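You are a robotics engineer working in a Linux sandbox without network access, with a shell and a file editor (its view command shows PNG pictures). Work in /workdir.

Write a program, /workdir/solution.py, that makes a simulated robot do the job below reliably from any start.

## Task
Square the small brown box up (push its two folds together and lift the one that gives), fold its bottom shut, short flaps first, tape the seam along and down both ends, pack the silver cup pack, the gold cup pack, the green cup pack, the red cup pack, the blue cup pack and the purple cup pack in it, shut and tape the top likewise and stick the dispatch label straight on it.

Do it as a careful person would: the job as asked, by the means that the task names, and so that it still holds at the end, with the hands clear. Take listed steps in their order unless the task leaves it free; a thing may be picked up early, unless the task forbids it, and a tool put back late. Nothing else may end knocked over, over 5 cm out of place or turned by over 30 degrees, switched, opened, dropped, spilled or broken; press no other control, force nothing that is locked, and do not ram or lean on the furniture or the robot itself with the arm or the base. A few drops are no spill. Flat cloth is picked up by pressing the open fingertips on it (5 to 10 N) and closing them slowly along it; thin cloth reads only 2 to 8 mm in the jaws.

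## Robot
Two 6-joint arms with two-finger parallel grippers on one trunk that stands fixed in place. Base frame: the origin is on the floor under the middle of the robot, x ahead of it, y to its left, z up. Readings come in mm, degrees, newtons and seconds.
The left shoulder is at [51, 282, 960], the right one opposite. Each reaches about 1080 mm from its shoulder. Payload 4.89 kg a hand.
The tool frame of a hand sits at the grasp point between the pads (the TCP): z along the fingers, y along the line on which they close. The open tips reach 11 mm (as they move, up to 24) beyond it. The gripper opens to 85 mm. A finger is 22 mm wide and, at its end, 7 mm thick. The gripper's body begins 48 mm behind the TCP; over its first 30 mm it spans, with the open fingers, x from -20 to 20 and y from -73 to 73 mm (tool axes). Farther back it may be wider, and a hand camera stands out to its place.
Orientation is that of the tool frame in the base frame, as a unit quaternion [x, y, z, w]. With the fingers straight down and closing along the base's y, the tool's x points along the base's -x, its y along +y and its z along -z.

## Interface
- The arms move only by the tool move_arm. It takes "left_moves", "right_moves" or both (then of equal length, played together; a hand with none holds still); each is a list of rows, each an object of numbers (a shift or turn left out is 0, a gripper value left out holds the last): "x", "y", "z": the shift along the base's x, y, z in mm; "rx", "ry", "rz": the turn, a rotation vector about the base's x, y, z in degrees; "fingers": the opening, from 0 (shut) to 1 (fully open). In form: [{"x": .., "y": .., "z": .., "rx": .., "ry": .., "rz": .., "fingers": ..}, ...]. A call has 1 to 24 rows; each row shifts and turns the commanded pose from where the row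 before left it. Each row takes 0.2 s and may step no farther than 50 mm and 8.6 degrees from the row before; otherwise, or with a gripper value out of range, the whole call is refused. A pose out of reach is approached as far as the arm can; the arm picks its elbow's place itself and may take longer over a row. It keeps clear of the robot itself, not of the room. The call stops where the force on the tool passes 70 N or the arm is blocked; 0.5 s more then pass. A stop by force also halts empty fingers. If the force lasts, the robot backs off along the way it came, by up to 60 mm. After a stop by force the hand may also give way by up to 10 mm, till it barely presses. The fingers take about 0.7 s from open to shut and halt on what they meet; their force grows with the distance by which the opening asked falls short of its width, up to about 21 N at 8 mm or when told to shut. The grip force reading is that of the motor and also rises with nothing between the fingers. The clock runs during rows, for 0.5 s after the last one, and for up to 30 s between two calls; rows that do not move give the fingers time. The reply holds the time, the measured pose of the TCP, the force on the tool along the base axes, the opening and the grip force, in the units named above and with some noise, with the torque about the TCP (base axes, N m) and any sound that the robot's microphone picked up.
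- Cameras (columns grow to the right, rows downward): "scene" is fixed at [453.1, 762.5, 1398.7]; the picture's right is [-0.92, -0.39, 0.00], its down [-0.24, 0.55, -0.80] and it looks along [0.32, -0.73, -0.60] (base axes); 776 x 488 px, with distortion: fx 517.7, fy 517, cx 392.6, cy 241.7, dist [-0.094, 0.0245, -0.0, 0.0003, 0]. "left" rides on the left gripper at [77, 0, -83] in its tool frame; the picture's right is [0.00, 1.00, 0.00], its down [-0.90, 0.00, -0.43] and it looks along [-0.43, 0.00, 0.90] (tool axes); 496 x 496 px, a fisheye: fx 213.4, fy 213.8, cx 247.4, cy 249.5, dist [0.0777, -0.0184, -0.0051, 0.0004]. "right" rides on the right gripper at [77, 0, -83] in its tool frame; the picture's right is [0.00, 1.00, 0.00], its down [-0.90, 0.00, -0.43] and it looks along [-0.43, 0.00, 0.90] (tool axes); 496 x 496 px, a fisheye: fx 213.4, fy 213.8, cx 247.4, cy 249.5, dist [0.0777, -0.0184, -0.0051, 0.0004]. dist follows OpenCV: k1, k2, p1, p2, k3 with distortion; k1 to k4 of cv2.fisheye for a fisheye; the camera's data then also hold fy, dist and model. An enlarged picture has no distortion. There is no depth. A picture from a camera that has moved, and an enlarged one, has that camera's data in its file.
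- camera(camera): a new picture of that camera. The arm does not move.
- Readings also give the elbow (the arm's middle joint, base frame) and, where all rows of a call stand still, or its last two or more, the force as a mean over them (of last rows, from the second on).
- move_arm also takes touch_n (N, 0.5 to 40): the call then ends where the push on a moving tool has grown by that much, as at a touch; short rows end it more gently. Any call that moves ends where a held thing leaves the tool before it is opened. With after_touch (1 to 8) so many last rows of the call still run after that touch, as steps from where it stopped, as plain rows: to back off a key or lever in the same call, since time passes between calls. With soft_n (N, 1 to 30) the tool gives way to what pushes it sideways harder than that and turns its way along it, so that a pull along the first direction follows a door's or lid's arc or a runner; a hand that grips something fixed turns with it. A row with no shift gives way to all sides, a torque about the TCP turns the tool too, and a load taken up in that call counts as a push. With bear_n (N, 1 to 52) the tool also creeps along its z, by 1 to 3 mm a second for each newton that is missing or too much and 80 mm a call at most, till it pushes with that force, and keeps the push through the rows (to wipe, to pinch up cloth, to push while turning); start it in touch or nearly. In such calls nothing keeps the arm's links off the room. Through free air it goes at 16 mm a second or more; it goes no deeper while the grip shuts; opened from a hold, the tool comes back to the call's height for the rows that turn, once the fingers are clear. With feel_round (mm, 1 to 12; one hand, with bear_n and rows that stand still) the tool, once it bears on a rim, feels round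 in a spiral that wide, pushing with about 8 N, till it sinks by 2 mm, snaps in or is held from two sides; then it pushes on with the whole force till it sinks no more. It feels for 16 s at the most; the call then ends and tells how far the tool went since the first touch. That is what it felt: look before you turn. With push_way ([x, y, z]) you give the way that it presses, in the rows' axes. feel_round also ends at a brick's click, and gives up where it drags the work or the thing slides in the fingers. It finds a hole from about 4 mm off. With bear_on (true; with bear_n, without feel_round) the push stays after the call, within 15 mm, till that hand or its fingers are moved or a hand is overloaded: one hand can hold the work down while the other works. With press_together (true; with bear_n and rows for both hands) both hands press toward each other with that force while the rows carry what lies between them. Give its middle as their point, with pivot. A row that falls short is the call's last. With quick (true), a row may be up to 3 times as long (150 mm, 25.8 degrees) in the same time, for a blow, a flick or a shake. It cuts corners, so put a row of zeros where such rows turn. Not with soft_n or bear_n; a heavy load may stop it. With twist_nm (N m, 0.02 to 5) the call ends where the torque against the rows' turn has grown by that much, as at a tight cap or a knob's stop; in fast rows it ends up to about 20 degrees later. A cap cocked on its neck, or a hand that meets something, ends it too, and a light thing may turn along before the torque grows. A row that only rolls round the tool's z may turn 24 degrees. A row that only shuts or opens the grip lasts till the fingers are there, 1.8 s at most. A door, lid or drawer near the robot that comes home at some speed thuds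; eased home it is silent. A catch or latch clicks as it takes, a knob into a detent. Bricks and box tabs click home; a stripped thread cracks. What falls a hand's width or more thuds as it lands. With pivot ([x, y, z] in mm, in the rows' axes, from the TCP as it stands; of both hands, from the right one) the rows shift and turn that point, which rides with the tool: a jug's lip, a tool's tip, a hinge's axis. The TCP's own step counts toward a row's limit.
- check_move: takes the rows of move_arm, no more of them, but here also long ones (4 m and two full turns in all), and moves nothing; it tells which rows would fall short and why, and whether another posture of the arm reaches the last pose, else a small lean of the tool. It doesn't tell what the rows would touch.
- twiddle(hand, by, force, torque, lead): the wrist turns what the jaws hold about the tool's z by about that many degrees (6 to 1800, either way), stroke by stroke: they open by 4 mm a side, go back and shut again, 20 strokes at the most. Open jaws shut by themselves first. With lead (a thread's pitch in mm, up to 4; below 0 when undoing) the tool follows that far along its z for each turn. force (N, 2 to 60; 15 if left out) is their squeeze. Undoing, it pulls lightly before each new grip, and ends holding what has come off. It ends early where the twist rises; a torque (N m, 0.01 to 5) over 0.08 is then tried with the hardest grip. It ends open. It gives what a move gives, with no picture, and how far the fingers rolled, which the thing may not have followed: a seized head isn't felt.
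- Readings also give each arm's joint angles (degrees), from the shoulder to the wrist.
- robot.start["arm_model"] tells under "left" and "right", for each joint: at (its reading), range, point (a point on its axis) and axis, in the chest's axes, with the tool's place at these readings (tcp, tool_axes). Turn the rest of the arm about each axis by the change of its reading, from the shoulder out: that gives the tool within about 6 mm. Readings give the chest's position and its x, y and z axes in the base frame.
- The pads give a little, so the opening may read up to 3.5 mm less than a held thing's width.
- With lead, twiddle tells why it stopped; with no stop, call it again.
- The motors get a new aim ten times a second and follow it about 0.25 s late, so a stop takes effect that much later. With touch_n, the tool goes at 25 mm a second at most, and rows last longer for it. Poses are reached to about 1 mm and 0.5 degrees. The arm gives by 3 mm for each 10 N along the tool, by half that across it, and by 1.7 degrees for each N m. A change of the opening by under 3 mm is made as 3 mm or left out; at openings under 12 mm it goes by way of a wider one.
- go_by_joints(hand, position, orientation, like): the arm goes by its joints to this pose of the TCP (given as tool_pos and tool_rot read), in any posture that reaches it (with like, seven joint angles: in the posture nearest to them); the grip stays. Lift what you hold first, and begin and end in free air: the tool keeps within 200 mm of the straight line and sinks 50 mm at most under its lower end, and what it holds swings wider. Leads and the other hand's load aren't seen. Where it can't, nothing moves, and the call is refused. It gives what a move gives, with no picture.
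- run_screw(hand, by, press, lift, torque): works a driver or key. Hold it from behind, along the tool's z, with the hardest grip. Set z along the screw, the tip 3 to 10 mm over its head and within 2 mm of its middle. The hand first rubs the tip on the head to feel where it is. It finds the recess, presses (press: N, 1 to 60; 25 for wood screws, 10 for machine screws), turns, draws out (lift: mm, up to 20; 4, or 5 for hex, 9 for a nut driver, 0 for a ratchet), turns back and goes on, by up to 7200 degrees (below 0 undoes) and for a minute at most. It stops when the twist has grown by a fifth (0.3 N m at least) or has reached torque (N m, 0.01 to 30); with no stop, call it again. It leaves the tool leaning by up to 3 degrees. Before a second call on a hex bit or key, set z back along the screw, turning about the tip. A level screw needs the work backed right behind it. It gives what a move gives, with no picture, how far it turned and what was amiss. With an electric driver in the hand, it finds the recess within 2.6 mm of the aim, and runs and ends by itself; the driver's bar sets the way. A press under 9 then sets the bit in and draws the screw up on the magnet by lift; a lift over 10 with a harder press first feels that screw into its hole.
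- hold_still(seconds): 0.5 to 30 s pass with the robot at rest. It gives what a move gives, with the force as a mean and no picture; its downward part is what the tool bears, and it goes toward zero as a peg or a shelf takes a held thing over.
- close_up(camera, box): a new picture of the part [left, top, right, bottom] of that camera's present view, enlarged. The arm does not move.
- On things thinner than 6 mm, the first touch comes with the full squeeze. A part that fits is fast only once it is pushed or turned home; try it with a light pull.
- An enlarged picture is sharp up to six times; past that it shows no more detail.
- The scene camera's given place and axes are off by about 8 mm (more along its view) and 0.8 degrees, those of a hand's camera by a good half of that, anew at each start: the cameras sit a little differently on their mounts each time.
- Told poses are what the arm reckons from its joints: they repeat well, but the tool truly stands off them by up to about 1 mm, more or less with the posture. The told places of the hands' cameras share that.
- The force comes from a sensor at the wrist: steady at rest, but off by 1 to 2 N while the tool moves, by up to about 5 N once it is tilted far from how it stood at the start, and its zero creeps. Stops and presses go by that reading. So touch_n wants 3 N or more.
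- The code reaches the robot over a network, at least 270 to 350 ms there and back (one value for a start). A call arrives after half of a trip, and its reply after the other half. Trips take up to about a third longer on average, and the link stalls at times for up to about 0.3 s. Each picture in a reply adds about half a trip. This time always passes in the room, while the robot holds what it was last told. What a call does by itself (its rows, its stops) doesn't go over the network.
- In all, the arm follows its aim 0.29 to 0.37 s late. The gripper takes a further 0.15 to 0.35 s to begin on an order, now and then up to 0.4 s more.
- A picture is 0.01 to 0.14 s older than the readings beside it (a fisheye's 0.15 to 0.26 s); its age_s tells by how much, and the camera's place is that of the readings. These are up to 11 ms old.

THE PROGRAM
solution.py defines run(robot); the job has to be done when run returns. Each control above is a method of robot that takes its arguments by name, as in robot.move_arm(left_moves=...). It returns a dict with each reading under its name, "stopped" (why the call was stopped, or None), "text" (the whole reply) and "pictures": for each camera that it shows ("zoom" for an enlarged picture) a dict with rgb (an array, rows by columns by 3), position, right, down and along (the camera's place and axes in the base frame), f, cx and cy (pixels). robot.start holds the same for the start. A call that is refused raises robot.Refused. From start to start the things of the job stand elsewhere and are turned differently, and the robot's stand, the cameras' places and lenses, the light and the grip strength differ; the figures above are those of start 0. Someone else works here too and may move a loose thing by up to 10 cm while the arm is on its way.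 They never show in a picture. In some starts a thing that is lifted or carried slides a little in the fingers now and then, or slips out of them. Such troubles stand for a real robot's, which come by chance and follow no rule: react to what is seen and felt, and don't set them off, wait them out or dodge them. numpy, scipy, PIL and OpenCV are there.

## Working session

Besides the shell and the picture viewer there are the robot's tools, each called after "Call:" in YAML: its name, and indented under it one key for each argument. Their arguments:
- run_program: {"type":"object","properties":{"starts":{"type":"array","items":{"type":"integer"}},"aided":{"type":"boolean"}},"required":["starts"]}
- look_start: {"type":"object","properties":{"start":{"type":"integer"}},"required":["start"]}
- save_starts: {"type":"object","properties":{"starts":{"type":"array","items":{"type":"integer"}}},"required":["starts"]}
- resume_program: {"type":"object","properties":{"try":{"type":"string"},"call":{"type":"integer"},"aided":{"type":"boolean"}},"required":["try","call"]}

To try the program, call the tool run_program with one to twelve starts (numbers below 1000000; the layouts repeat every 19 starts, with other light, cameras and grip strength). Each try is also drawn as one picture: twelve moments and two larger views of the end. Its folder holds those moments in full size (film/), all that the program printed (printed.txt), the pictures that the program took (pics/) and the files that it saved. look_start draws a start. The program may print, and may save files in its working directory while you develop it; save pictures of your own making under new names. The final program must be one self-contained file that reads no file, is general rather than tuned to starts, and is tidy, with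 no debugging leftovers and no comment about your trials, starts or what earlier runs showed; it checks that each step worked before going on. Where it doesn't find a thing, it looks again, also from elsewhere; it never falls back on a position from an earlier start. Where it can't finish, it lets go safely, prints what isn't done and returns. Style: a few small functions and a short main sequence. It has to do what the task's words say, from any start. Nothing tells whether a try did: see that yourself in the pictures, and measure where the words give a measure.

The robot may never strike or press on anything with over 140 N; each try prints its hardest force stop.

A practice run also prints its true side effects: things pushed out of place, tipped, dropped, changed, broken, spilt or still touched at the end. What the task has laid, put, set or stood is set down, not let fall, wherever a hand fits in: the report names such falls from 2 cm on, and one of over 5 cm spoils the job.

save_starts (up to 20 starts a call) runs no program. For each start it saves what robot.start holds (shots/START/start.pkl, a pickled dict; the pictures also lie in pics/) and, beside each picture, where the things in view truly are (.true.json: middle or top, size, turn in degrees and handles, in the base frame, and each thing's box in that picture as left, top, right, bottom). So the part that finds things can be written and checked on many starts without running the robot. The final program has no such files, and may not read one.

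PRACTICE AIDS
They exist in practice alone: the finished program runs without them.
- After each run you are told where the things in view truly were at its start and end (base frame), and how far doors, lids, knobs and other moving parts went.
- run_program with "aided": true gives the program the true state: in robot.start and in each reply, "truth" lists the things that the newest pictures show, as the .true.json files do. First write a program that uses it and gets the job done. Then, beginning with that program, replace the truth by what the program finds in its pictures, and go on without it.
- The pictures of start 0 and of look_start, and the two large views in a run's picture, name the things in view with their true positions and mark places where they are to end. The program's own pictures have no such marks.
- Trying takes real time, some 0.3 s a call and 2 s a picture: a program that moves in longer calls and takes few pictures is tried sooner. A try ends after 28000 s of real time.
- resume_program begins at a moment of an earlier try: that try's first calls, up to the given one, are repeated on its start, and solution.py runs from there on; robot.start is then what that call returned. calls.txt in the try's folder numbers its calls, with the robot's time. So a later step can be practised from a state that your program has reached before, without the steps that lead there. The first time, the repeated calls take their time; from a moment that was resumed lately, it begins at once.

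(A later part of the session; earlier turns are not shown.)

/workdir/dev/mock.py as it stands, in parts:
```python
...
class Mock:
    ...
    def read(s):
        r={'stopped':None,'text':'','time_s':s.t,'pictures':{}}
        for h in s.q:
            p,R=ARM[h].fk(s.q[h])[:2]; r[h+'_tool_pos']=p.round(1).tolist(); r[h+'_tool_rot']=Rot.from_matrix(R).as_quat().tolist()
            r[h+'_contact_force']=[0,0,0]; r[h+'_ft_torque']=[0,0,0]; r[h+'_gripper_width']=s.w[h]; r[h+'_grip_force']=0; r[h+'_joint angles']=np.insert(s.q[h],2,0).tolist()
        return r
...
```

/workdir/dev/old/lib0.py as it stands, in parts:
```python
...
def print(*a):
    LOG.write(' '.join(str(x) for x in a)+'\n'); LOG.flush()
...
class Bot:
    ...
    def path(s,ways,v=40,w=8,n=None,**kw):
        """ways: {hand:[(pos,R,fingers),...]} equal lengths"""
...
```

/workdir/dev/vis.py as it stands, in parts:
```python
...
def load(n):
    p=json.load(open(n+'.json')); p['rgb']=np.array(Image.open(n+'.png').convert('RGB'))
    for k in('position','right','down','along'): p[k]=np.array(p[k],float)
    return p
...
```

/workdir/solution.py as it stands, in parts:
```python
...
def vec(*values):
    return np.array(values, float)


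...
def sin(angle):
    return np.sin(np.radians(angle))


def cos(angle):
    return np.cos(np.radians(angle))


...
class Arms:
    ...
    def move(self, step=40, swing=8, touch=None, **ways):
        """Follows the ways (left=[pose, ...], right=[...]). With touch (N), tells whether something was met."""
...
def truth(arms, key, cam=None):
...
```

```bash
    return find_thing(arms, "left", GUN_LOOKS, "tape gun", [HANDLE, HUB], "red", GUN_AREA, (200, 220), 60)


def find_label(arms):
    return find_thing(arms, "right", LABEL_LOOKS, "label", [LABEL], "white", LABEL_AREA, (130, 170), 50)


def find_cups(arms, colours):
    cups = {}
    for height in (0, 50):
        views = list(look_from(arms, "right", [raised(pose, height) for pose in CUP_LOOKS]))
        cups = {**locate_cups(views, colours, CUP_AREA, (260, 220)), **cups}
        if len(cups) == len(colours):
            break
    return cups


def find_box(arms, shape, guess, size, sides=HANDS):
    """Looks from the hands' waiting places and, failing that, from farther off."""
    for back in (0, 70):
        arms.home(*sides, back=back)
        box, seen = locate_box(arms.views(*sides), shape, guess, size)
        truth(arms, "box")  # dev
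        if box:
            break
    return box, seen


def find_standing_box(arms, guess, top, trouble, sides=HANDS):
    """The box, which has to reach up to top above its flaps' hinges."""
    height = guess.origin[2] - TABLE + top
    box, seen = find_box(arms, standing_shape, guess, height, sides)
    require(box and abs(seen - height) < 12, trouble)
    return box


class Bench:
    """Where the things are."""

    def __init__(self, arms):
        calibrate(arms)
        self.gun, self.label, self.cups = find_gun(arms), find_label(arms), find_cups(arms, CUP_TINTS)
        self.box = self.wall_angle = None
        arms.home("right")

    def things(self, but=None):
        """Discs that cover the tape gun, the label's feeder and the cup packs."""
        gun = [(u, 0, 18) for u in (-45, -15, 15, 45)] + [(80, 10, 30), (129, 25, 58), (190, -15, 30), (235, -32, 18)]
        feeder = [(u, n, 38) for u in (-3, 57) for n in (-30, 30)]
        cups = [(*foot[:2], CUP_WIDE / 2) for colour, foot in self.cups.items() if colour != but]
        return np.vstack([self.gun.discs(gun), self.label.discs(feeder), *cups])

    def room_for_box(self, x, y, z, yaw, margin):
        """That place, or as far to the left of it as the cup packs make it necessary."""
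        places = [Place(x, y + shift, z, yaw) for shift in range(0, 61, 5)]
        return max(places, key=lambda place: min(margin, place.gap(HALF_LONG + CARD, HALF_WIDE + CARD, self.things())))
EOF
python3 - <<'EOF'
s=open('a_base.py').read()
s=s.replace('''    def home(self, *sides):''','''    def home(self, *sides, back=0):''').replace("[over[h], HOME[h]]","[over[h], shifted(HOME[h], vec(-back, 0, back))]")
open('a_base.py','w').write(s)
EOF
cat > d_steps.py <<'EOF'


# ---------------------------------------------------------------- squaring the box

UPSIDE_DOWN, UPRIGHT = TABLE + FLAP + WALL + 1, TABLE + WALL + 2


def slide_route(flat, things):
    """The way for the flat box to where both hands reach its folds, clear of the other things."""
    def room(place):
        return min(25, place.gap(222, 143, things))

    def crowding(route):
        return sum((25 - room(a.toward(b, s))) ** 2 for a, b in zip(route, route[1:]) for s in np.linspace(0, 1, 8))

    goal = max((Place(715, y, TABLE, 90) for y in range(130, 291, 5)),
               key=lambda g: min(room(g), Place(*g.at(10), 90).gap(260, 35, things)) - abs(g.origin[1] - 200) / 50)
    return min(([flat, Place(*flat.at(aside), flat.yaw), goal] for aside in (0, 15, 30, -15)), key=crowding)


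def on_flat_box(flat, height):
    poses = {}
    for side, u, camera in (("left", 120, 0), ("right", -120, 180)):
        point = flat.at(u, 0, height)
        poses[side] = tip_on(point, UP, reaching(side, point, flat.yaw + camera), 0.5)
    return poses


def slide_flat_box(arms, bench):
    """Presses on the flat box with both hands and slides it till it lies well for squaring."""
    for _ in range(5):
        flat = find_flat_box(arms)
        truth(arms, "box")  # dev
        route = slide_route(flat, bench.things())
        if flat.near(route[-1], 10, 3):
            return flat
        arms.both(on_flat_box(flat, 170), on_flat_box(flat, 70))
        still = locate(arms.views(*HANDS), [FLAT_BOX], "brown", flat, (30, 30), 5)
        if still and still.near(flat, 8, 2):
            log("   route", *[vec(*p.origin[:2], p.yaw) for p in route], round(route[-1].gap(222, 143, bench.things())))  # dev
            arms.both(on_flat_box(flat, 20))
            arms.both(on_flat_box(flat, 0), step=6)
            note(arms, "pressed")  # dev
            arms.both(*[on_flat_box(place, 0) for place in route[1:]], step=8, swing=2)
            arms.both(on_flat_box(route[-1], 60), step=20)
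        arms.home(*HANDS)
    raise Trouble("the flat box does not slide")


def squaring_poses(flat, angle):
    """The left hand backs the left fold, the right one lifts the right fold till the short walls stand at the angle."""
    squeeze = np.interp(angle, [8, 32], [1, 0])
    drift = -110 * np.interp(angle, [30, 120], [0, 1])
    lean = np.interp(angle, [45, 118], [0, 44])
    height = 2 + 22 * sin(lean)
    overhang = max(0, height - CARD) * np.tan(np.radians(max(0, angle - 90)))
    left = flat.at(220 - 9 * squeeze + CARD * sin(angle) + overhang + drift, 0, height)
    right = flat.at(-218 + 8 * squeeze + 180 * (1 - cos(angle)) - CARD * sin(angle) + 8 * min(0, cos(angle)) + drift,
                    0, max(2, 180 * sin(angle) - 4.3))
    return {"left": tip_at(left, flat.hand(0, 0, lean), 0.5, -11),
            "right": tip_at(right, flat.hand(180, 180, np.interp(angle, [70, 118], [0, 15])), 0.5, -11)}


def lift_fold(arms, flat):
    """Pushes the folds together and lifts the right one, well past square, so that the box stays open."""
    def beside(distance, height=2):
        return {h: tip_at(flat.at(s * distance, 0, height), flat.hand(90 - 90 * s), 0.5) for h, s in zip(HANDS, (1, -1))}

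    arms.both(beside(237, 170), beside(237, 30))
    arms.both(beside(237), step=12)
    arms.both(beside(221.5), step=2)
    arms.rest()
    note(arms, "squeezed")  # dev
    arms.both(*[squaring_poses(flat, a) for a in (4, 6, 8, 12, 16, 20, 24, 28, 32)], step=4, swing=4)
    arms.both(*[squaring_poses(flat, a) for a in (*range(36, 91, 6), 97, 104, 111, 118)], step=8, swing=4)
    arms.rest(4)
    note(arms, "over")  # dev
    arms.move(step=12, right=[tip_at(flat.at(-325.5 + 180 * (1 - cos(a)) - CARD * sin(a), 0, 180 * sin(a) - 4.3),
                                     flat.hand(180), 0.5, -11) for a in range(105, 44, -10)])
    arms.move(left=[shifted(arms.aim["left"], 55 * flat.u + 95 * UP)],
              right=[shifted(arms.aim["right"], -15 * flat.u + 70 * UP)])
    return Place(*flat.at(-17.5), flat.yaw)


def square_up(arms, bench):
    for _ in range(3):
        bench.box, bench.wall_angle = find_box(arms, lying_shape, lift_fold(arms, slide_flat_box(arms, bench)), 55)
        if bench.box and bench.wall_angle > 30:
            return
    raise Trouble("the box does not open")


def flap_grips(rim, R, wall_angle=90, out=0, opening=0.0):
    """Both hands on the short bottom flaps of a box that lies along y, and is then turned by R about its rim's middle."""
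    across = vec(0, -cos(wall_angle), sin(wall_angle))
    grips = {}
    for side, sign, dip in (("left", 1, 28), ("right", -1, 12)):
        tool = axes(X * cos(dip) - across * sin(dip), -across)
        point = vec(-78, sign * (HALF_LONG + CARD / 2), 0) + 15 * across - out * tool[:, 2]
        grips[side] = rim + R @ point, R @ tool, opening
    return grips


def tip_up(arms, lying, wall_angle, goal):
    """Takes the lying box by its short bottom flaps, works its corners square and stands it bottom up at the goal."""
    def on_table(angle, lift=0, **how):
        rim = vec(-47, -HALF_WIDE * cos(angle), CARD + HALF_WIDE * sin(angle) + lift)
        return flap_grips(lying.origin + R0 @ rim, R0, angle, **how)

    def tipped(pitch, angle=90, lift=10):
        rim = start + (goal.origin - start) * pitch / 90
        rim[2] = TABLE + 93.6 * cos(pitch) + 188 * sin(pitch) + lift
        yaw = np.interp(pitch, [0, 30, 90], [lying.yaw, 90, goal.yaw])
        return flap_grips(rim, turn(UP, yaw - 90) @ turn(Y, pitch), angle)

    R0 = turn(UP, lying.yaw - 90)
    start = lying.origin - 47 * R0[:, 0]
    before = on_table(wall_angle, out=70, opening=0.6)
    arms.both({h: (vec(*before[h][0][:2], 980), hand(180), 0.6) for h in HANDS}, before)
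    arms.both(on_table(wall_angle, opening=0.6), step=15)
    arms.grip(0, *HANDS)
    note(arms, "flaps gripped")  # dev
    arms.both(*[on_table(a, 2) for a in np.linspace(wall_angle, 90, 4)[1:]], step=10)
    arms.both(*[tipped(p) for p in (0, 10, 20, 30)], step=20, swing=5)
    arms.both(*[tipped(30, a) for a in (105, 120, 135, 142)], step=10)
    arms.rest(3)
    note(arms, "worked")  # dev
    arms.both(*[tipped(30, a) for a in (135, 120, 105, 90)], step=10)
    arms.both(*[tipped(p) for p in range(40, 91, 10)], step=20, swing=5)
    arms.both(tipped(90, lift=0.5), step=3)
    note(arms, "stood")  # dev
    arms.grip(0.5, *HANDS)
    arms.both({h: (arms.aim[h][0] + 55 * UP, goal.hand(90), 0.5) for h in HANDS})


def set_by_flaps(arms, box, goal, way):
    """Takes the open box by two upright flaps (the left hand's at the azimuth way), sets it at the goal and finds it."""
    def grips(share, lift, opening):
        at = box.toward(goal, share)
        out = heading(at.yaw + way) * ((HALF_LONG if way == 0 else HALF_WIDE) + CARD / 2)
        return {h: (at.at(z=75 + lift) + s * out, at.hand(way + 90), opening) for h, s in zip(HANDS, (1, -1))}

    arms.both(grips(0, 55, 0.6))
    arms.both(grips(0, 0, 0.6), step=15)
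    arms.grip(0, *HANDS)
    note(arms, "regripped")  # dev
    arms.both(*[grips(s, 4, 0) for s in np.linspace(0, 1, 7)], step=12, swing=5)
    arms.both(grips(1, 0, 0), step=3)
    arms.grip(0.5, *HANDS)
    arms.both(grips(1, 50, 0.5))
    return find_standing_box(arms, goal, FLAP, "the box does not stand open where it was set")


def stand_up(arms, bench):
    goal = bench.room_for_box(705, 160, UPSIDE_DOWN, 70, 30)
    tip_up(arms, bench.box, bench.wall_angle, goal)
    box = find_standing_box(arms, goal, FLAP, "the box does not stand")
    bench.box = set_by_flaps(arms, box, bench.room_for_box(705, 150, UPSIDE_DOWN, 36, 18), 0)


# ---------------------------------------------------------------- folding the flaps

def on_flap(box, way, angle, R, opening, along=0, off=-2, lever=None):
    """Fingertips on the flap of the wall at azimuth way, folded by the angle. The lever shortens as it folds."""
    out = heading(box.yaw + way)
    normal = out * cos(angle) + UP * sin(angle)
    hinge = box.at(0, along, -4) + out * HALF_LONG if way in (0, 180) else box.at(along) + out * HALF_WIDE
    lever = lever or np.interp(angle, [0, 60, 90, 160], [78, 56, 52, 45])
    return tip_on(hinge + lever * (UP * cos(angle) - out * sin(angle)) + normal * (CARD + off), normal, R, opening)


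def short_flaps(box, angle, off=-2):
    return {"left": on_flap(box, 0, angle, box.hand(0, 180, np.interp(angle, [0, 60], [10, 3])), 0.4, off=off),
            "right": on_flap(box, 180, angle, box.hand(180, 180, np.interp(angle, [100, 150], [20, 5])), 0.4, off=off)}


def long_flaps(box, angle, off=-2):
    return {"left": on_flap(box, 90, angle, box.hand(90, 90, 30), 0.4, -25, off),
            "right": on_flap(box, -90, angle, box.hand(-90, -145, 18), 0.3, -20, off)}


def crease_short_flaps(arms, box, seconds, sides=HANDS):
    """Folds them on, far into the box, so that they spring back to level."""
    arms.both(*[short_flaps(box, a) for a in (120, 135, 150, 160)], step=8, sides=sides)
    arms.rest(seconds)
    note(arms, "creased")  # dev
    arms.both(*[short_flaps(box, a) for a in (145, 130, 110, 90, 70)], step=15, sides=sides)
    arms.rise(95, *sides)


def fold_long_flaps(arms, box, *sides):
    """Tells whether they went down; a short flap that has sprung up stops them."""
    outside = long_flaps(box, 0, 20)
    arms.both({h: raised(outside[h], 50) for h in sides}, outside, sides=sides)
    if arms.both(*[long_flaps(box, a) for a in (0, 15, 30)], step=5, touch=15, sides=sides):
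        arms.both(outside, step=10, sides=sides)
        arms.rise(60, *sides)
        return False
    arms.both(*[long_flaps(box, a) for a in (45, 60, 75, 90)], long_flaps(box, 90, -10), step=7, sides=sides)
    arms.rest(2)
    note(arms, "long flaps down")  # dev
    return True


def hold_seam(arms, box):
    """Changes to one finger of the right hand on each long flap, and finds the box shut."""
    def over(height):
        return tip_at(box.at(30, 0, CARD + height), box.hand(-135, -135, 35), 1.0, 11)

    arms.both({h: raised(pose, 90) for h, pose in long_flaps(box, 90).items()}, step=15)
    arms.home("left")
    arms.move(right=[over(100), over(62)])
    arms.move(right=[over(6)], step=8)
    arms.move(right=[over(-10)], step=3)
    note(arms, "seam held")  # dev
    return find_standing_box(arms, box, CARD, "the flaps do not lie shut", ["left"])


def fold_bottom(arms, bench):
    for seconds in (5, 12):
        box = bench.box
        outside = short_flaps(box, 0, 15)
        arms.both({h: raised(outside[h], 55) for h in HANDS}, outside)
        arms.both(*[short_flaps(box, a) for a in range(0, 106, 15)], step=8)
        crease_short_flaps(arms, box, seconds)
        if fold_long_flaps(arms, box, *HANDS):
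            bench.box = hold_seam(arms, box)
            return
        bench.box = find_standing_box(arms, box, FLAP, "the box has given way")
    raise Trouble("the short flaps do not stay down")


def fold_top(arms, bench):
    """The goods keep the near short flap from being creased, so the right hand holds it till a long flap covers it."""
    def flaps(angle, off=-2):
        R = box.hand(180, 180, np.interp(angle, [0, 100], [20, 50]))
        near = on_flap(box, 180, angle, R, 0.0, np.interp(angle, [0, 90], [0, -40]), off,
                       np.interp(angle, [0, 60, 100], [78, 52, 34]))
        return {**short_flaps(box, angle, off), "right": near}

    box = set_by_flaps(arms, bench.box, Place(705, 150, UPRIGHT, 36), 90)
    outside = flaps(0, 15)
    arms.both({h: raised(outside[h], 55) for h in HANDS}, outside)
    arms.both(*[flaps(a) for a in range(0, 106, 15)], step=8)
    arms.move(right=[flaps(105, -8)["right"]], step=3)
    crease_short_flaps(arms, box, 5, ["left"])
    require(fold_long_flaps(arms, box, "left"), "a short flap is in the way of the long ones")
    arms.move(right=[withdrawn(arms.aim["right"], 40), withdrawn(arms.aim["right"], 130)], step=20)
    require(fold_long_flaps(arms, box, "right"), "a short flap is in the way of the long ones")
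    bench.box = hold_seam(arms, box)


# ---------------------------------------------------------------- taping

ROLLER = vec(237, -34, 0)
GRASP = (vec(50, 0, 3), axes(vec(cos(60), 0, -sin(60)), -X))


def gun_hand(origin, G, held=GRASP, opening=0.0):
    """The hand's pose for the gun with its handle's middle at origin and with axes G."""
    return origin + G @ held[0], G @ held[1], opening


def roller_at(box, held, u, z, slope, n=0):
    """The hand's pose for the gun upright over the seam, its handle rising by slope from the way it goes."""
    G = axes(box.n, -(box.u * cos(slope) + UP * sin(slope)))
    return gun_hand(box.at(u, n, z) - G @ ROLLER, G, held)


def gun_lifted(gun, held, pitch):
    G = gun.R @ turn(Y, pitch) @ turn(X, -0.6 * pitch)
    return gun_hand(gun.at(z=15 + 270 * sin(pitch)), G, held)


def grasp_gun(arms):
    """Finds the gun, sees from close by that it still lies there, and grips its handle."""
    for _ in range(4):
        gun = find_gun(arms)
        grasp = gun_hand(gun.origin, gun.R, opening=1.0)
        arms.move(left=[raised(grasp, 110), raised(grasp, 70)])
        close = locate(arms.views("left"), [HANDLE, HUB], "red", gun, (30, 30), 10)
        truth(arms, "gun")  # dev
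        if close and close.near(gun, 10, 4):
            grasp = gun_hand(close.origin, close.R, opening=1.0)
            arms.move(left=[raised(grasp, 25), grasp], step=12)
            arms.grip(0, "left")
            if abs(arms.width("left") - 22) < 4:
                return close
            arms.grip(1, "left")
        arms.rise(120, "left")
    raise Trouble("the tape gun is not to be gripped")


def feel(arms, free, guess, force, give):
    """From a free pose toward the guess and on till the left hand pushes with the force; tells how much farther that was."""
    way = unit(guess[0] - free[0])
    arms.move(left=[free], step=6, swing=4)
    arms.rest()
    zero, farther = arms.force("left"), -3.0
    for _ in range(8):
        arms.move(left=[shifted(guess, farther * way)], step=4)
        arms.rest()
        push = (zero - arms.force("left")) @ way
        log("   feel", round(farther, 1), round(push, 1))  # dev
        if abs(push - force) < 1:
            return farther
        farther += np.clip(give * (force - push), -4, 4)
    raise Trouble("the box is not where it was seen")


def roll_tape(arms, box, held, leg):
    """Rolls the tape up the near end from leg below its edge, along the seam and down the far end, and cuts it."""
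    def at(*stop):
        return roller_at(box, held, *stop)

    def roll(*stops, step=6):
        arms.move(left=[at(*s) for s in stops], step=step, swing=4 if step < 20 else 5)
        note(arms, "roll %s" % (np.round(stops[-1], 1),), ["left"])  # dev

    roll((-20, 40, 90, 230), (-100, 40, 100, 90), (-170, 30, 110), (-170, -leg, 110), step=25)
    snap(arms, "gun", "left")  # dev
    arms.heard = []
    near = feel(arms, at(-158, -leg, 110), at(-137, -leg, 110), 7.5, 1.4)
    roll((near - 137, -4, 110), (near - 143, 10, 110), (near - 140, 18, 110), step=4)
    require("rip" in arms.heard, "the tape does not stick")
    top = 9 - feel(arms, at(-122, 21, 108), at(-122, 9, 108), 7.5, 0.7)
    roll((-100, top, 105))
    beside = tip_at(box.at(-10, -58, CARD), box.hand(-125, -125, 35), 0.0, 11)
    arms.move(right=[raised(arms.aim["right"], 35), raised(beside, 25)], step=12)
    arms.move(right=[raised(beside, -9)], step=4)
    roll((0, top, 80), (120, top, 42), step=12)
    roll((131, top, 38), (142, top, 36), (150, 2, 35), step=4)
    far = 135 - feel(arms, at(151, -14, 35), at(135, -14, 35), 7.5, 1.3)
    roll((far, -leg - 3, 35))
    snap(arms, "gun", "left")  # dev
    arms.heard = []
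    for harder in (0, 2, 4):
        roll((far - harder, -leg - 3, 35), (far + 1 - harder, -leg - 3, 50), step=3)
        if arms.heard[-1:] == ["snap"]:
            break
    require(arms.heard[-1:] == ["snap"], "the tape is not cut")
    roll((175, -leg, 50), (185, 40, 70), step=12)
    roll((150, 45, 85, 100), (20, 0, 85, 260), step=25)


def tape_seam(arms, bench):
    """The right hand holds the flaps down meanwhile."""
    gun = bench.gun = grasp_gun(arms)
    held = GRASP
    snap(arms, "gun", "left")  # dev
    arms.move(left=[raised(arms.aim["left"], 15)], step=4)
    arms.move(left=[gun_lifted(gun, held, p) for p in (15, 30, 45)], step=25, swing=5)
    roll_tape(arms, bench.box, held, 52 if bench.box.origin[2] == UPSIDE_DOWN else 57)
    arms.move(left=[gun_lifted(gun, held, p) for p in (45, 30, 15, 0)], step=25, swing=5)
    snap(arms, "gun", "left")  # dev
    arms.move(left=[gun_hand(gun.at(z=-1), gun.R, held)], step=3)
    arms.grip(1, "left")
    arms.move(left=[withdrawn(arms.aim["left"], 110)])
    bench.box = find_standing_box(arms, bench.box, CARD, "the tape does not hold the flaps")


# ---------------------------------------------------------------- turning the box over

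def quarter_turn(arms, box, goal, heights, offset):
    """Clamps the long walls between the hands and rolls the box away by a quarter turn.

    heights tell how far it reaches below the middle of its walls, before and after; the hands are offset from there."""
    def clamp(share, gap=-5, lift=0):
        roll, at = 90 * share, box.toward(goal, share)
        middle = vec(*at.origin[:2], TABLE + heights[0] * cos(roll) + heights[1] * sin(roll) + lift)
        R = at.R @ turn(Y, roll)
        poses = {}
        for side, out in zip(HANDS, (at.n, -at.n)):
            tool = axes(R @ vec(cos(28), 0, -sin(28)) * cos(28) - out * sin(28), out)
            poses[side] = tip_on(middle + R @ offset + out * (HALF_WIDE + CARD + gap), out, tool, 0.5)
        return poses

    start = clamp(0, 25)
    arms.both({h: (vec(*start[h][0][:2], 1000), clamp(0.5)[h][1], 0.5) for h in HANDS}, start)
    arms.both(clamp(0), step=5)
    note(arms, "clamped")  # dev
    arms.both(clamp(0, lift=10), step=5)
    arms.both(*[clamp(s, lift=10) for s in np.linspace(0, 1, 10)[1:]], step=20, swing=5)
    note(arms, "rolled")  # dev
    arms.both(clamp(1, lift=-1), step=3)
    arms.both(clamp(1, 25, -1), step=8)


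def turn_over(arms, bench):
    """From standing on its top flaps to standing on its taped bottom."""
    goal = bench.room_for_box(710, 130, UPRIGHT, 0, 45)
    on_end = Place(*bench.box.toward(goal, 0.5).origin, 0)
    quarter_turn(arms, bench.box, on_end, (WALL / 2 + FLAP + 1, HALF_LONG + CARD), vec(-10, 0, 20))
    truth(arms, "box", "scene")  # dev
    quarter_turn(arms, on_end, goal, (HALF_LONG + CARD, WALL / 2 + CARD), vec(-35, 0, 5))
    arms.both({h: (arms.aim[h][0] + 170 * UP, goal.hand(way, way, 28), 0.5) for h, way in zip(HANDS, (90, -90))})
    bench.box = find_standing_box(arms, goal, FLAP, "the box does not stand on its bottom")


# ---------------------------------------------------------------- packing

# Places (u, n, azimuth of the camera) that leave the far third of the box free for its short flap.
SLOTS = ((11, 51, 270), (11, -51, 90), (-24, 0, 360), (-56, 51, 270), (-56, -51, 90), (-91, 0, 360))
OVER_FLAPS = UPRIGHT + FLAP + CUP_HIGH
BESIDE_BOX = (vec(710, -70, OVER_FLAPS), hand(215, 215, 10), 0.9)


def cup_grasp(foot, camera, opening=0.9):
    return foot + (CUP_HIGH - 14) * UP, hand(camera, camera, 10), opening


def free_camera(bench, colour):
    """The hand's azimuth that leaves its fingers room among the other things, and its body room beside the box."""
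    def room(camera):
        at = Place(*bench.cups[colour], camera)
        body = at.discs([(10, 52, 25), (10, -52, 25), (40, 0, 45), (92, 0, 25)])
        return min(15, at.gap(14, 55, bench.things(but=colour)), bench.box.gap(HALF_LONG + 10, HALF_WIDE + 10, body),
                   spare_reach("right", at.at(42)) + 45) - abs(camera - 205) / 50

    return max(range(95, 326, 10), key=room)


def grasp_cup(arms, bench, colour):
    """Goes down to the pack in stages, seeing that it is still there, and grips it. Gives the hand's azimuth, or None."""
    camera = free_camera(bench, colour)
    for height in (110, 50):
        arms.move(right=[raised(cup_grasp(bench.cups[colour], camera), height)])
        expected, seen = bench.cups[colour], locate_cups(arms.views("right"), [colour], bench.cups[colour], (110, 110))
        truth(arms, colour)  # dev
        if not seen or np.linalg.norm(seen[colour] - expected) > 10:
            bench.cups = {c: foot for c, foot in bench.cups.items() if c != colour} | seen
            return None
        if height == 110:
            bench.cups.update(seen)
    arms.move(right=[cup_grasp(bench.cups[colour], camera)], step=12)
    arms.grip((CUP_WIDE - 4) / 85, "right")
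    note(arms, "cup, camera %d" % camera, ["right"])  # dev
    return camera


def stow_cup(arms, colour, foot, way):
    """Carries the pack into the box, sets it down and tells whether it stands there."""
    point, R, hold = arms.aim["right"]
    place = cup_grasp(foot, way, hold)
    above = (vec(*foot[:2], OVER_FLAPS), *place[1:])
    nearer = unit(vec(*(ARM_FOOT["right"] - point[:2]), 0)) * max(0, -spare_reach("right", point))
    arms.lost_hold = False
    arms.move(right=[(point + 30 * UP, R, hold)], step=12)
    arms.move(right=[(point + 85 * UP, R, hold), (vec(*point[:2], OVER_FLAPS) + nearer, R, hold),
                     opened(BESIDE_BOX, hold), above], step=35)
    if not arms.lost_hold:
        arms.move(right=[raised(place, 20)], step=20)
        arms.move(right=[raised(place, -3)], step=3, touch=4)
        note(arms, "set", ["right"])  # dev
        arms.grip((CUP_WIDE + 7) / 85, "right")
        arms.move(right=[raised(arms.aim["right"], 50), opened(above, arms.aim["right"][2])], step=25)
    stands = locate_cups(arms.views("right"), [colour], foot, (10, 10))
    truth(arms, colour)  # dev
    return bool(stands)


def pack_cup(arms, bench, colour, slot):
    for _ in range(5):
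        if colour not in bench.cups:
            bench.cups.update(find_cups(arms, [colour]))
            require(colour in bench.cups, f"the {colour} cup pack is not to be seen")
            arms.move(right=[BESIDE_BOX])
        packed = False
        if grasp_cup(arms, bench, colour):
            del bench.cups[colour]
            packed = stow_cup(arms, colour, bench.box.at(*slot[:2], TABLE + 6 - UPRIGHT), slot[2] + bench.box.yaw)
        else:
            arms.rise(60, "right")
        arms.move(right=[BESIDE_BOX])
        if packed:
            return
    raise Trouble(f"the {colour} cup pack is not in the box")


def pack(arms, bench):
    arms.move(left=[GUN_LOOKS[0]], right=[BESIDE_BOX])
    for colour, slot in zip(CUP_TINTS, SLOTS):
        pack_cup(arms, bench, colour, slot)
    bench.box = find_standing_box(arms, bench.box, FLAP, "the packed box does not stand open")


# ---------------------------------------------------------------- labelling

def pinch(place, u, z, pitch, opening=0.0):
    """The fingers one above the other, their tips at (u, z), pointing along u and down by the pitch."""
    return tip_at(place.at(u, 0, z), axes(place.u * cos(pitch) - UP * sin(pitch), -place.n), opening)


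def take_label(arms):
    """By the end that stands out from the feeder."""
    label = find_label(arms)
    truth(arms, "label")  # dev
    arms.move(right=[pinch(label, -120, 130, 35, 0.35), pinch(label, -80, 14, 20, 0.35)])
    arms.move(right=[pinch(label, -40, 4, 20, 0.35)], step=8)
    arms.grip(0, "right")
    note(arms, "label pinched", ["right"])  # dev
    arms.move(right=[pinch(label, -40, 12, 20), pinch(label, -45, 30, 20)], step=4)
    arms.move(right=[pinch(label, -100, 70, 20), pinch(label, -150, 150, 20)], step=15)


def lay_label(arms, spot):
    """Lowers the drooping label till its far end sticks, lets go of the near end and presses it on from end to end."""
    def dab(u, z):
        return tip_at(spot.at(u, 0, z), spot.hand(0), 0.6)

    def press(*us):
        for u in us:
            arms.move(left=[dab(u, 13), dab(u, -8)], step=6)
            note(arms, "dab", ["left"])  # dev
            arms.move(left=[dab(u, 13)], step=12)

    arms.move(right=[pinch(spot, -25, 70, 20)], step=8)
    arms.move(right=[pinch(spot, *stop) for stop in ((-27, 55, 20), (-35, 39, 26), (-39, 25, 32), (-40, 18, 36))], step=3)
    arms.move(left=[shifted(dab(40, 115), 90 * spot.n), dab(40, 65), dab(40, 25)])
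    press(40, 14)
    arms.move(right=[pinch(spot, -36, 24, 36)], step=3)
    arms.grip(0.18, "right")
    arms.move(right=[pinch(spot, -50, 27, 36, 0.18), pinch(spot, -75, 33, 36, 0.18)], step=4)
    arms.move(right=[pinch(spot, -150, 65, 30, 0.18)], step=20)
    press(-8, -28, -48)


def label_box(arms, bench):
    spot = Place(*bench.box.at(0, 40), bench.box.yaw)
    overlook = facing(spot.at(20, 130, 190), spot.origin, spot.yaw + 110)
    take_label(arms)
    arms.move(right=[pinch(spot, -25, 105, 20)], left=[overlook], step=25, swing=5)
    snap(arms, "label", "left", keys=["label"])  # dev
    lay_label(arms, spot)
    arms.home("right")
    arms.rise(100, "left")
    arms.move(left=[overlook])
    stuck = locate(arms.views("left"), [LABEL], "white", Place(*spot.at(z=5), spot.yaw), (40, 40), 20)
    truth(arms, "label")  # dev
    arms.home("left")
    require(stuck and stuck.near(spot, 25, 6), "the label is not straight on the box")
EOF
cat > e_main.py <<'EOF'


# ---------------------------------------------------------------- the job

STEPS = (("square the box up", square_up), ("stand it bottom up", stand_up), ("fold the bottom shut", fold_bottom),
         ("tape the bottom", tape_seam), ("turn the box over", turn_over), ("pack the cup packs", pack),
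         ("fold the top shut", fold_top), ("tape the top", tape_seam), ("stick the label on", label_box))


def let_go(arms):
    """Opens the hands and takes them away from the work."""
    with suppress(Trouble, arms.robot.Refused):
        arms.aim = {h: arms.pose(h) for h in HANDS}
        arms.grip(0.7, *HANDS)
        arms.home(*HANDS)


def run(robot):
    arms, todo = Arms(robot), list(STEPS)
    arms.robot = Tap(robot)  # dev
    try:
        bench = resumed(arms, todo) or Bench(arms)  # dev: bench = Bench(arms)
        while todo:
            begin(arms, bench, todo)  # dev
            todo[0][1](arms, bench)
            todo.pop(0)
    except (Trouble, robot.Refused) as trouble:
        log("TROUBLE", trouble); truth(arms, "box", "scene")  # dev
        let_go(arms)
        print(f"Stopped, because {trouble}. Not done: {', '.join(name for name, _ in todo)}.")
EOF
python3 - <<'EOF'
s=open('a_base.py').read()
s=s.replace('import re\n','import re\nfrom contextlib import suppress\n')
s=s.replace('''    def home(self''','''    def both(self, *pairs, sides=HANDS, **how):
        """Like move, through poses that are given as {"left": pose, "right": pose}."""
        return self.move(**{h: [pair[h] for pair in pairs] for h in sides}, **how)

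    def rise(self, height, *sides):
        self.move(**{h: [raised(self.aim[h], height)] for h in sides})

    def home(self''')
open('a_base.py','w').write(s)
EOF
cat > b_aid.py <<'EOF'


import json, pickle, base64
from PIL import Image
LOG = open('log.txt', 'w')
np.set_printoptions(precision=1, suppress=True, linewidth=200)
RESUME = None
STOP_AT = None
def log(*a):
    LOG.write(' '.join(str(x) for x in a) + '\n'); LOG.flush()
def note(arms, tag, hs=HANDS):
    L = arms.reply
    log(tag, '#%d t=%.0f' % (arms.robot.n, L['time_s']), *[('| %s e%s F%s w%.1f' % (h[0], arms.pose(h)[0] - arms.aim[h][0], L[h + '_contact_force'], L[h + '_gripper_width'])).replace(', ', ',') for h in hs])
def truth(arms, key, cam=None):
    if cam: arms.robot.camera(camera=cam)
    T = arms.robot.T
    if not T: return
    if key == 'box':
        t = T.get('small brown box inside', {}); u = T.get('small brown box', {})
        log('     T#%d' % arms.robot.n, ' '.join('%s=%.0f' % (''.join(w[0] for w in n.split()[3:]), t['now']) for n, t in sorted(T.items()) if 'now' in t), '| in', t.get('top'), t.get('yaw'), '| front', u.get('centre'), u.get('yaw'), u.get('tilt'))
    else:
        for n, t in T.items():
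            if key in n and (key != 'red' or 'cup' in n): log('     T#%d' % arms.robot.n, n, *[t[k] for k in ('centre', 'yaw', 'tilt', 'handles') if k in t])
def snap(arms, name, *cams, keys=()):
    for c in cams or ('scene',): arms.robot.camera(camera=c)
    log('   snap', name, '#%d' % arms.robot.n)
    for k in keys or (name,): truth(arms, k)
class Tap:
    """logs stops and sounds of every call"""
    def __init__(s, r): s.r = r; s.start = r.start; s.Refused = r.Refused; s.n = 0; s.T = {}; s.last = ''
    def __getattr__(s, n):
        def f(**k):
            r = getattr(s.r, n)(**k); s.n += 1
            if n in ('camera', 'close_up'):
                if s.last != 'camera': s.T = {}
                s.T.update({t['name']: t for t in r.get('truth', []) or []})
            s.last = n
            extra = [l[:150] for l in r.get('text', '').split('\n') if l and not l.startswith(('time_s', 'left', 'right', 'chest', 'stop'))] if n not in ('camera', 'close_up') else []
            if r.get('stopped'): extra.append(r['stopped'][:90])
            if extra: log('   ! #%d' % s.n, n, r.get('time_s'), *extra)
            return r
        return f
def begin(arms, bench, todo):
    P = lambda p: p and (*p.origin.tolist(), float(p.yaw))
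    state = dict(mount=arms.mount, cast=arms.cast, aim=arms.aim, step=len(STEPS) - len(todo), n=arms.robot.n, cups=bench.cups, wall_angle=bench.wall_angle,
                 **{k: P(getattr(bench, k)) for k in ('gun', 'label', 'box')})
    pickle.dump(state, open('state%d.pkl' % state['step'], 'wb'))
    log('== STEP', state['step'], todo[0][0], '#%d' % arms.robot.n, 't=%.0f' % arms.reply['time_s'])
    if state['step'] == STOP_AT: raise SystemExit
def resumed(arms, todo):
    if not RESUME: return None
    s = pickle.loads(base64.b64decode(RESUME)); bench = Bench.__new__(Bench)
    arms.mount, arms.cast, arms.aim, arms.robot.n = s['mount'], s['cast'], s['aim'], s['n']
    bench.cups, bench.wall_angle = s['cups'], s['wall_angle']
    for k in ('gun', 'label', 'box'): setattr(bench, k, s[k] and Place(*s[k]))
    del todo[:s['step']]
    return bench
EOF
cat > build.py <<'EOF'
"""build.py [final] [resume=RUN:STEP] [stop=STEP]"""
import sys,re,base64,pickle,glob,os
os.chdir('/workdir/dev'); A=dict((a.split('=')+[''])[:2] for a in sys.argv[1:])
F=['a_base.py','b_aid.py','b_eyes.py','c_find.py','d_steps.py','e_main.py']
if 'final' in A:
    F.remove('b_aid.py'); out=[]
    for l in ''.join(open(f).read() for f in F).split('\n'):
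        if '# dev: ' in l: out.append(re.match(' *',l)[0]+l.split('# dev: ')[1])
        elif not l.endswith('# dev'): out.append(l)
    s='\n'.join(out)
else:
    s=''.join(open(f).read() for f in F)
    if 'resume' in A:
        r,k=A['resume'].split(':'); d=glob.glob(f'/workdir/runs/{r}*')[0]; b=open(f'{d}/state{k}.pkl','rb').read()
        s=s.replace('RESUME = None','RESUME = %r'%base64.b64encode(b).decode()); print('resume',os.path.basename(d),'call',pickle.loads(b)['n'])
    if 'stop' in A: s=s.replace('STOP_AT = None','STOP_AT = '+A['stop']).replace("raise SystemExit","raise Trouble('stop')")
open(A.get('out','/workdir/solution.py'),'w').write(s); compile(s,'s','exec'); print(len(s.split('\n')),'lines')
EOF
python3 build.py
```

```text
1180 lines
```

```bash
cd /workdir/dev; nproc; cat > dry.py <<'EOF'
"""dry.py [layouts] : kinematic dry run with stubbed vision; -v lists each call"""
import sys,os,io,json,glob,re,contextlib,numpy as np
from multiprocessing import Pool
import mock,lay
GUNS={1:(694,541,-10)}
for f in glob.glob('/workdir/runs/036_*/truth.json'):
    g=json.load(open(f))['red tape gun']; GUNS[int(f.split('start')[1].split('/')[0])%19]=(*g['handles'][0][:2],g['yaw'])
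if os.path.exists('/workdir/dev/guns.json'): GUNS.update({int(k):v for k,v in json.load(open('/workdir/dev/guns.json')).items()})
def one(L):
    os.makedirs(f'/tmp/mock{L}',exist_ok=True); os.chdir(f'/tmp/mock{L}')
    g={}; exec(open('/workdir/solution.py').read(),g); m=mock.Mock(); m.obst.pop('cups'); T=lay.truth(L); P=g['Place']; vec=g['vec']
    b=T['small brown box inside']; y=np.radians(b['yaw']); c=np.array(b['top'][:2])+44.5*np.array([-np.sin(y),np.cos(y)]); yaw=b['yaw']+180
    S={'flat':P(*(vec(*c,740)-90*g['heading'](yaw)),yaw)}
    gun=GUNS.get(L,(c[0]-30,c[1]+290,-12)); l=T['dispatch label']
    def locate(views,solids,colour,guess,*a):
        if colour=='brown': return S['flat']
        if colour=='red': return P(*gun[:2],769,gun[2])
        return P(*l['centre'],l['yaw']+90) if guess.origin[2]==815 else guess
    sr=g['slide_route']; ofb=g['on_flat_box']
    def on_flat(f,h):
        if h==60: S['flat']=f
        return ofb(f,h)
    g.update(locate=locate,on_flat_box=on_flat,locate_box=lambda v,s,guess,size:(guess,size),search=lambda *a:(0,0,0),fit=lambda v,m,start,*a:(np.array(start,float),1),
      locate_cups=lambda v,cols,mid,half:{k:(vec(*T[k+' cup pack']['centre'][:2],740) if mid[2]==740 else mid) for k in cols},
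      feel=lambda arms,free,guess,f,gv:(arms.move(left=[free,guess],step=6,swing=4),0)[1],require=lambda *a:None,truth=lambda *a:None,snap=lambda *a,**k:None)
    class FV:
        tint=0
        def sample(s,*a): return np.zeros((2,2,2))
        pixels=local=lambda s,*a:0
    g['Arms'].views=lambda s,*h:[FV() for _ in h]
    w=g['Arms'].width; g['Arms'].width=lambda s,h:w(s,h) or 22
    bg=g['begin']; g['begin']=lambda a,b,t:(print('STEP',t[0][0]),bg(a,b,t))
    out=io.StringIO()
    with contextlib.redirect_stdout(out): g['run'](m)
    lines=out.getvalue().split('\n'); open('calls.txt','w').write(out.getvalue()); bad=[]; step='survey'
    for ln in lines:
        if ln.startswith('STEP'): step=ln[5:]
        elif ln and ln[0].isdigit():
            cl=float(ln.split('clear ')[1].split()[0]); e=max(int(x) for x in re.findall(r'\.\.(\d+)',ln)); st=max(int(x) for x in re.findall(r'step(\d+)',ln)); s5=min(float(x) for x in re.findall(r's5=([\d.]+)',ln))
            if 'SHORT' in ln or cl<8 or e>147 or st>22 or s5<0.2: bad.append(f'   [{step}] {ln}')
        elif ln: bad.append(ln)
    route=[x for x in open('log.txt') if 'route' in x]
    return f'layout {L} t={m.t:.0f} gun{tuple(int(x) for x in gun)} '+''.join(route).rstrip()+''.join('\n'+x for x in bad[:12])
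if __name__=='__main__':
    for r in Pool(os.cpu_count()).imap(one,[int(a) for a in sys.argv[1:]] or range(19)): print(r,flush=True)
EOF
time OMP_NUM_THREADS=1 OPENBLAS_NUM_THREADS=1 ./py dry.py 1
```

```text
2
layout 1 t=737 gun(694, 541, -10)    route [764.5 200.   90. ] [764.5 200.   90. ] [715. 225.  90.] 21
   [fold the top shut] 193 l p[ 600  400 1100] q[-33  -1 106  97  44 -41] step14 s5=0.70 e83..107 r p[ 570  -90 1100] q[  4   1 118 151  49   9] step36 s5=0.75 e2..118 SHORT 92 clear 48 Lpalm/Rpalm
real	0m12.788s
user	0m12.363s
sys	0m0.163s
```

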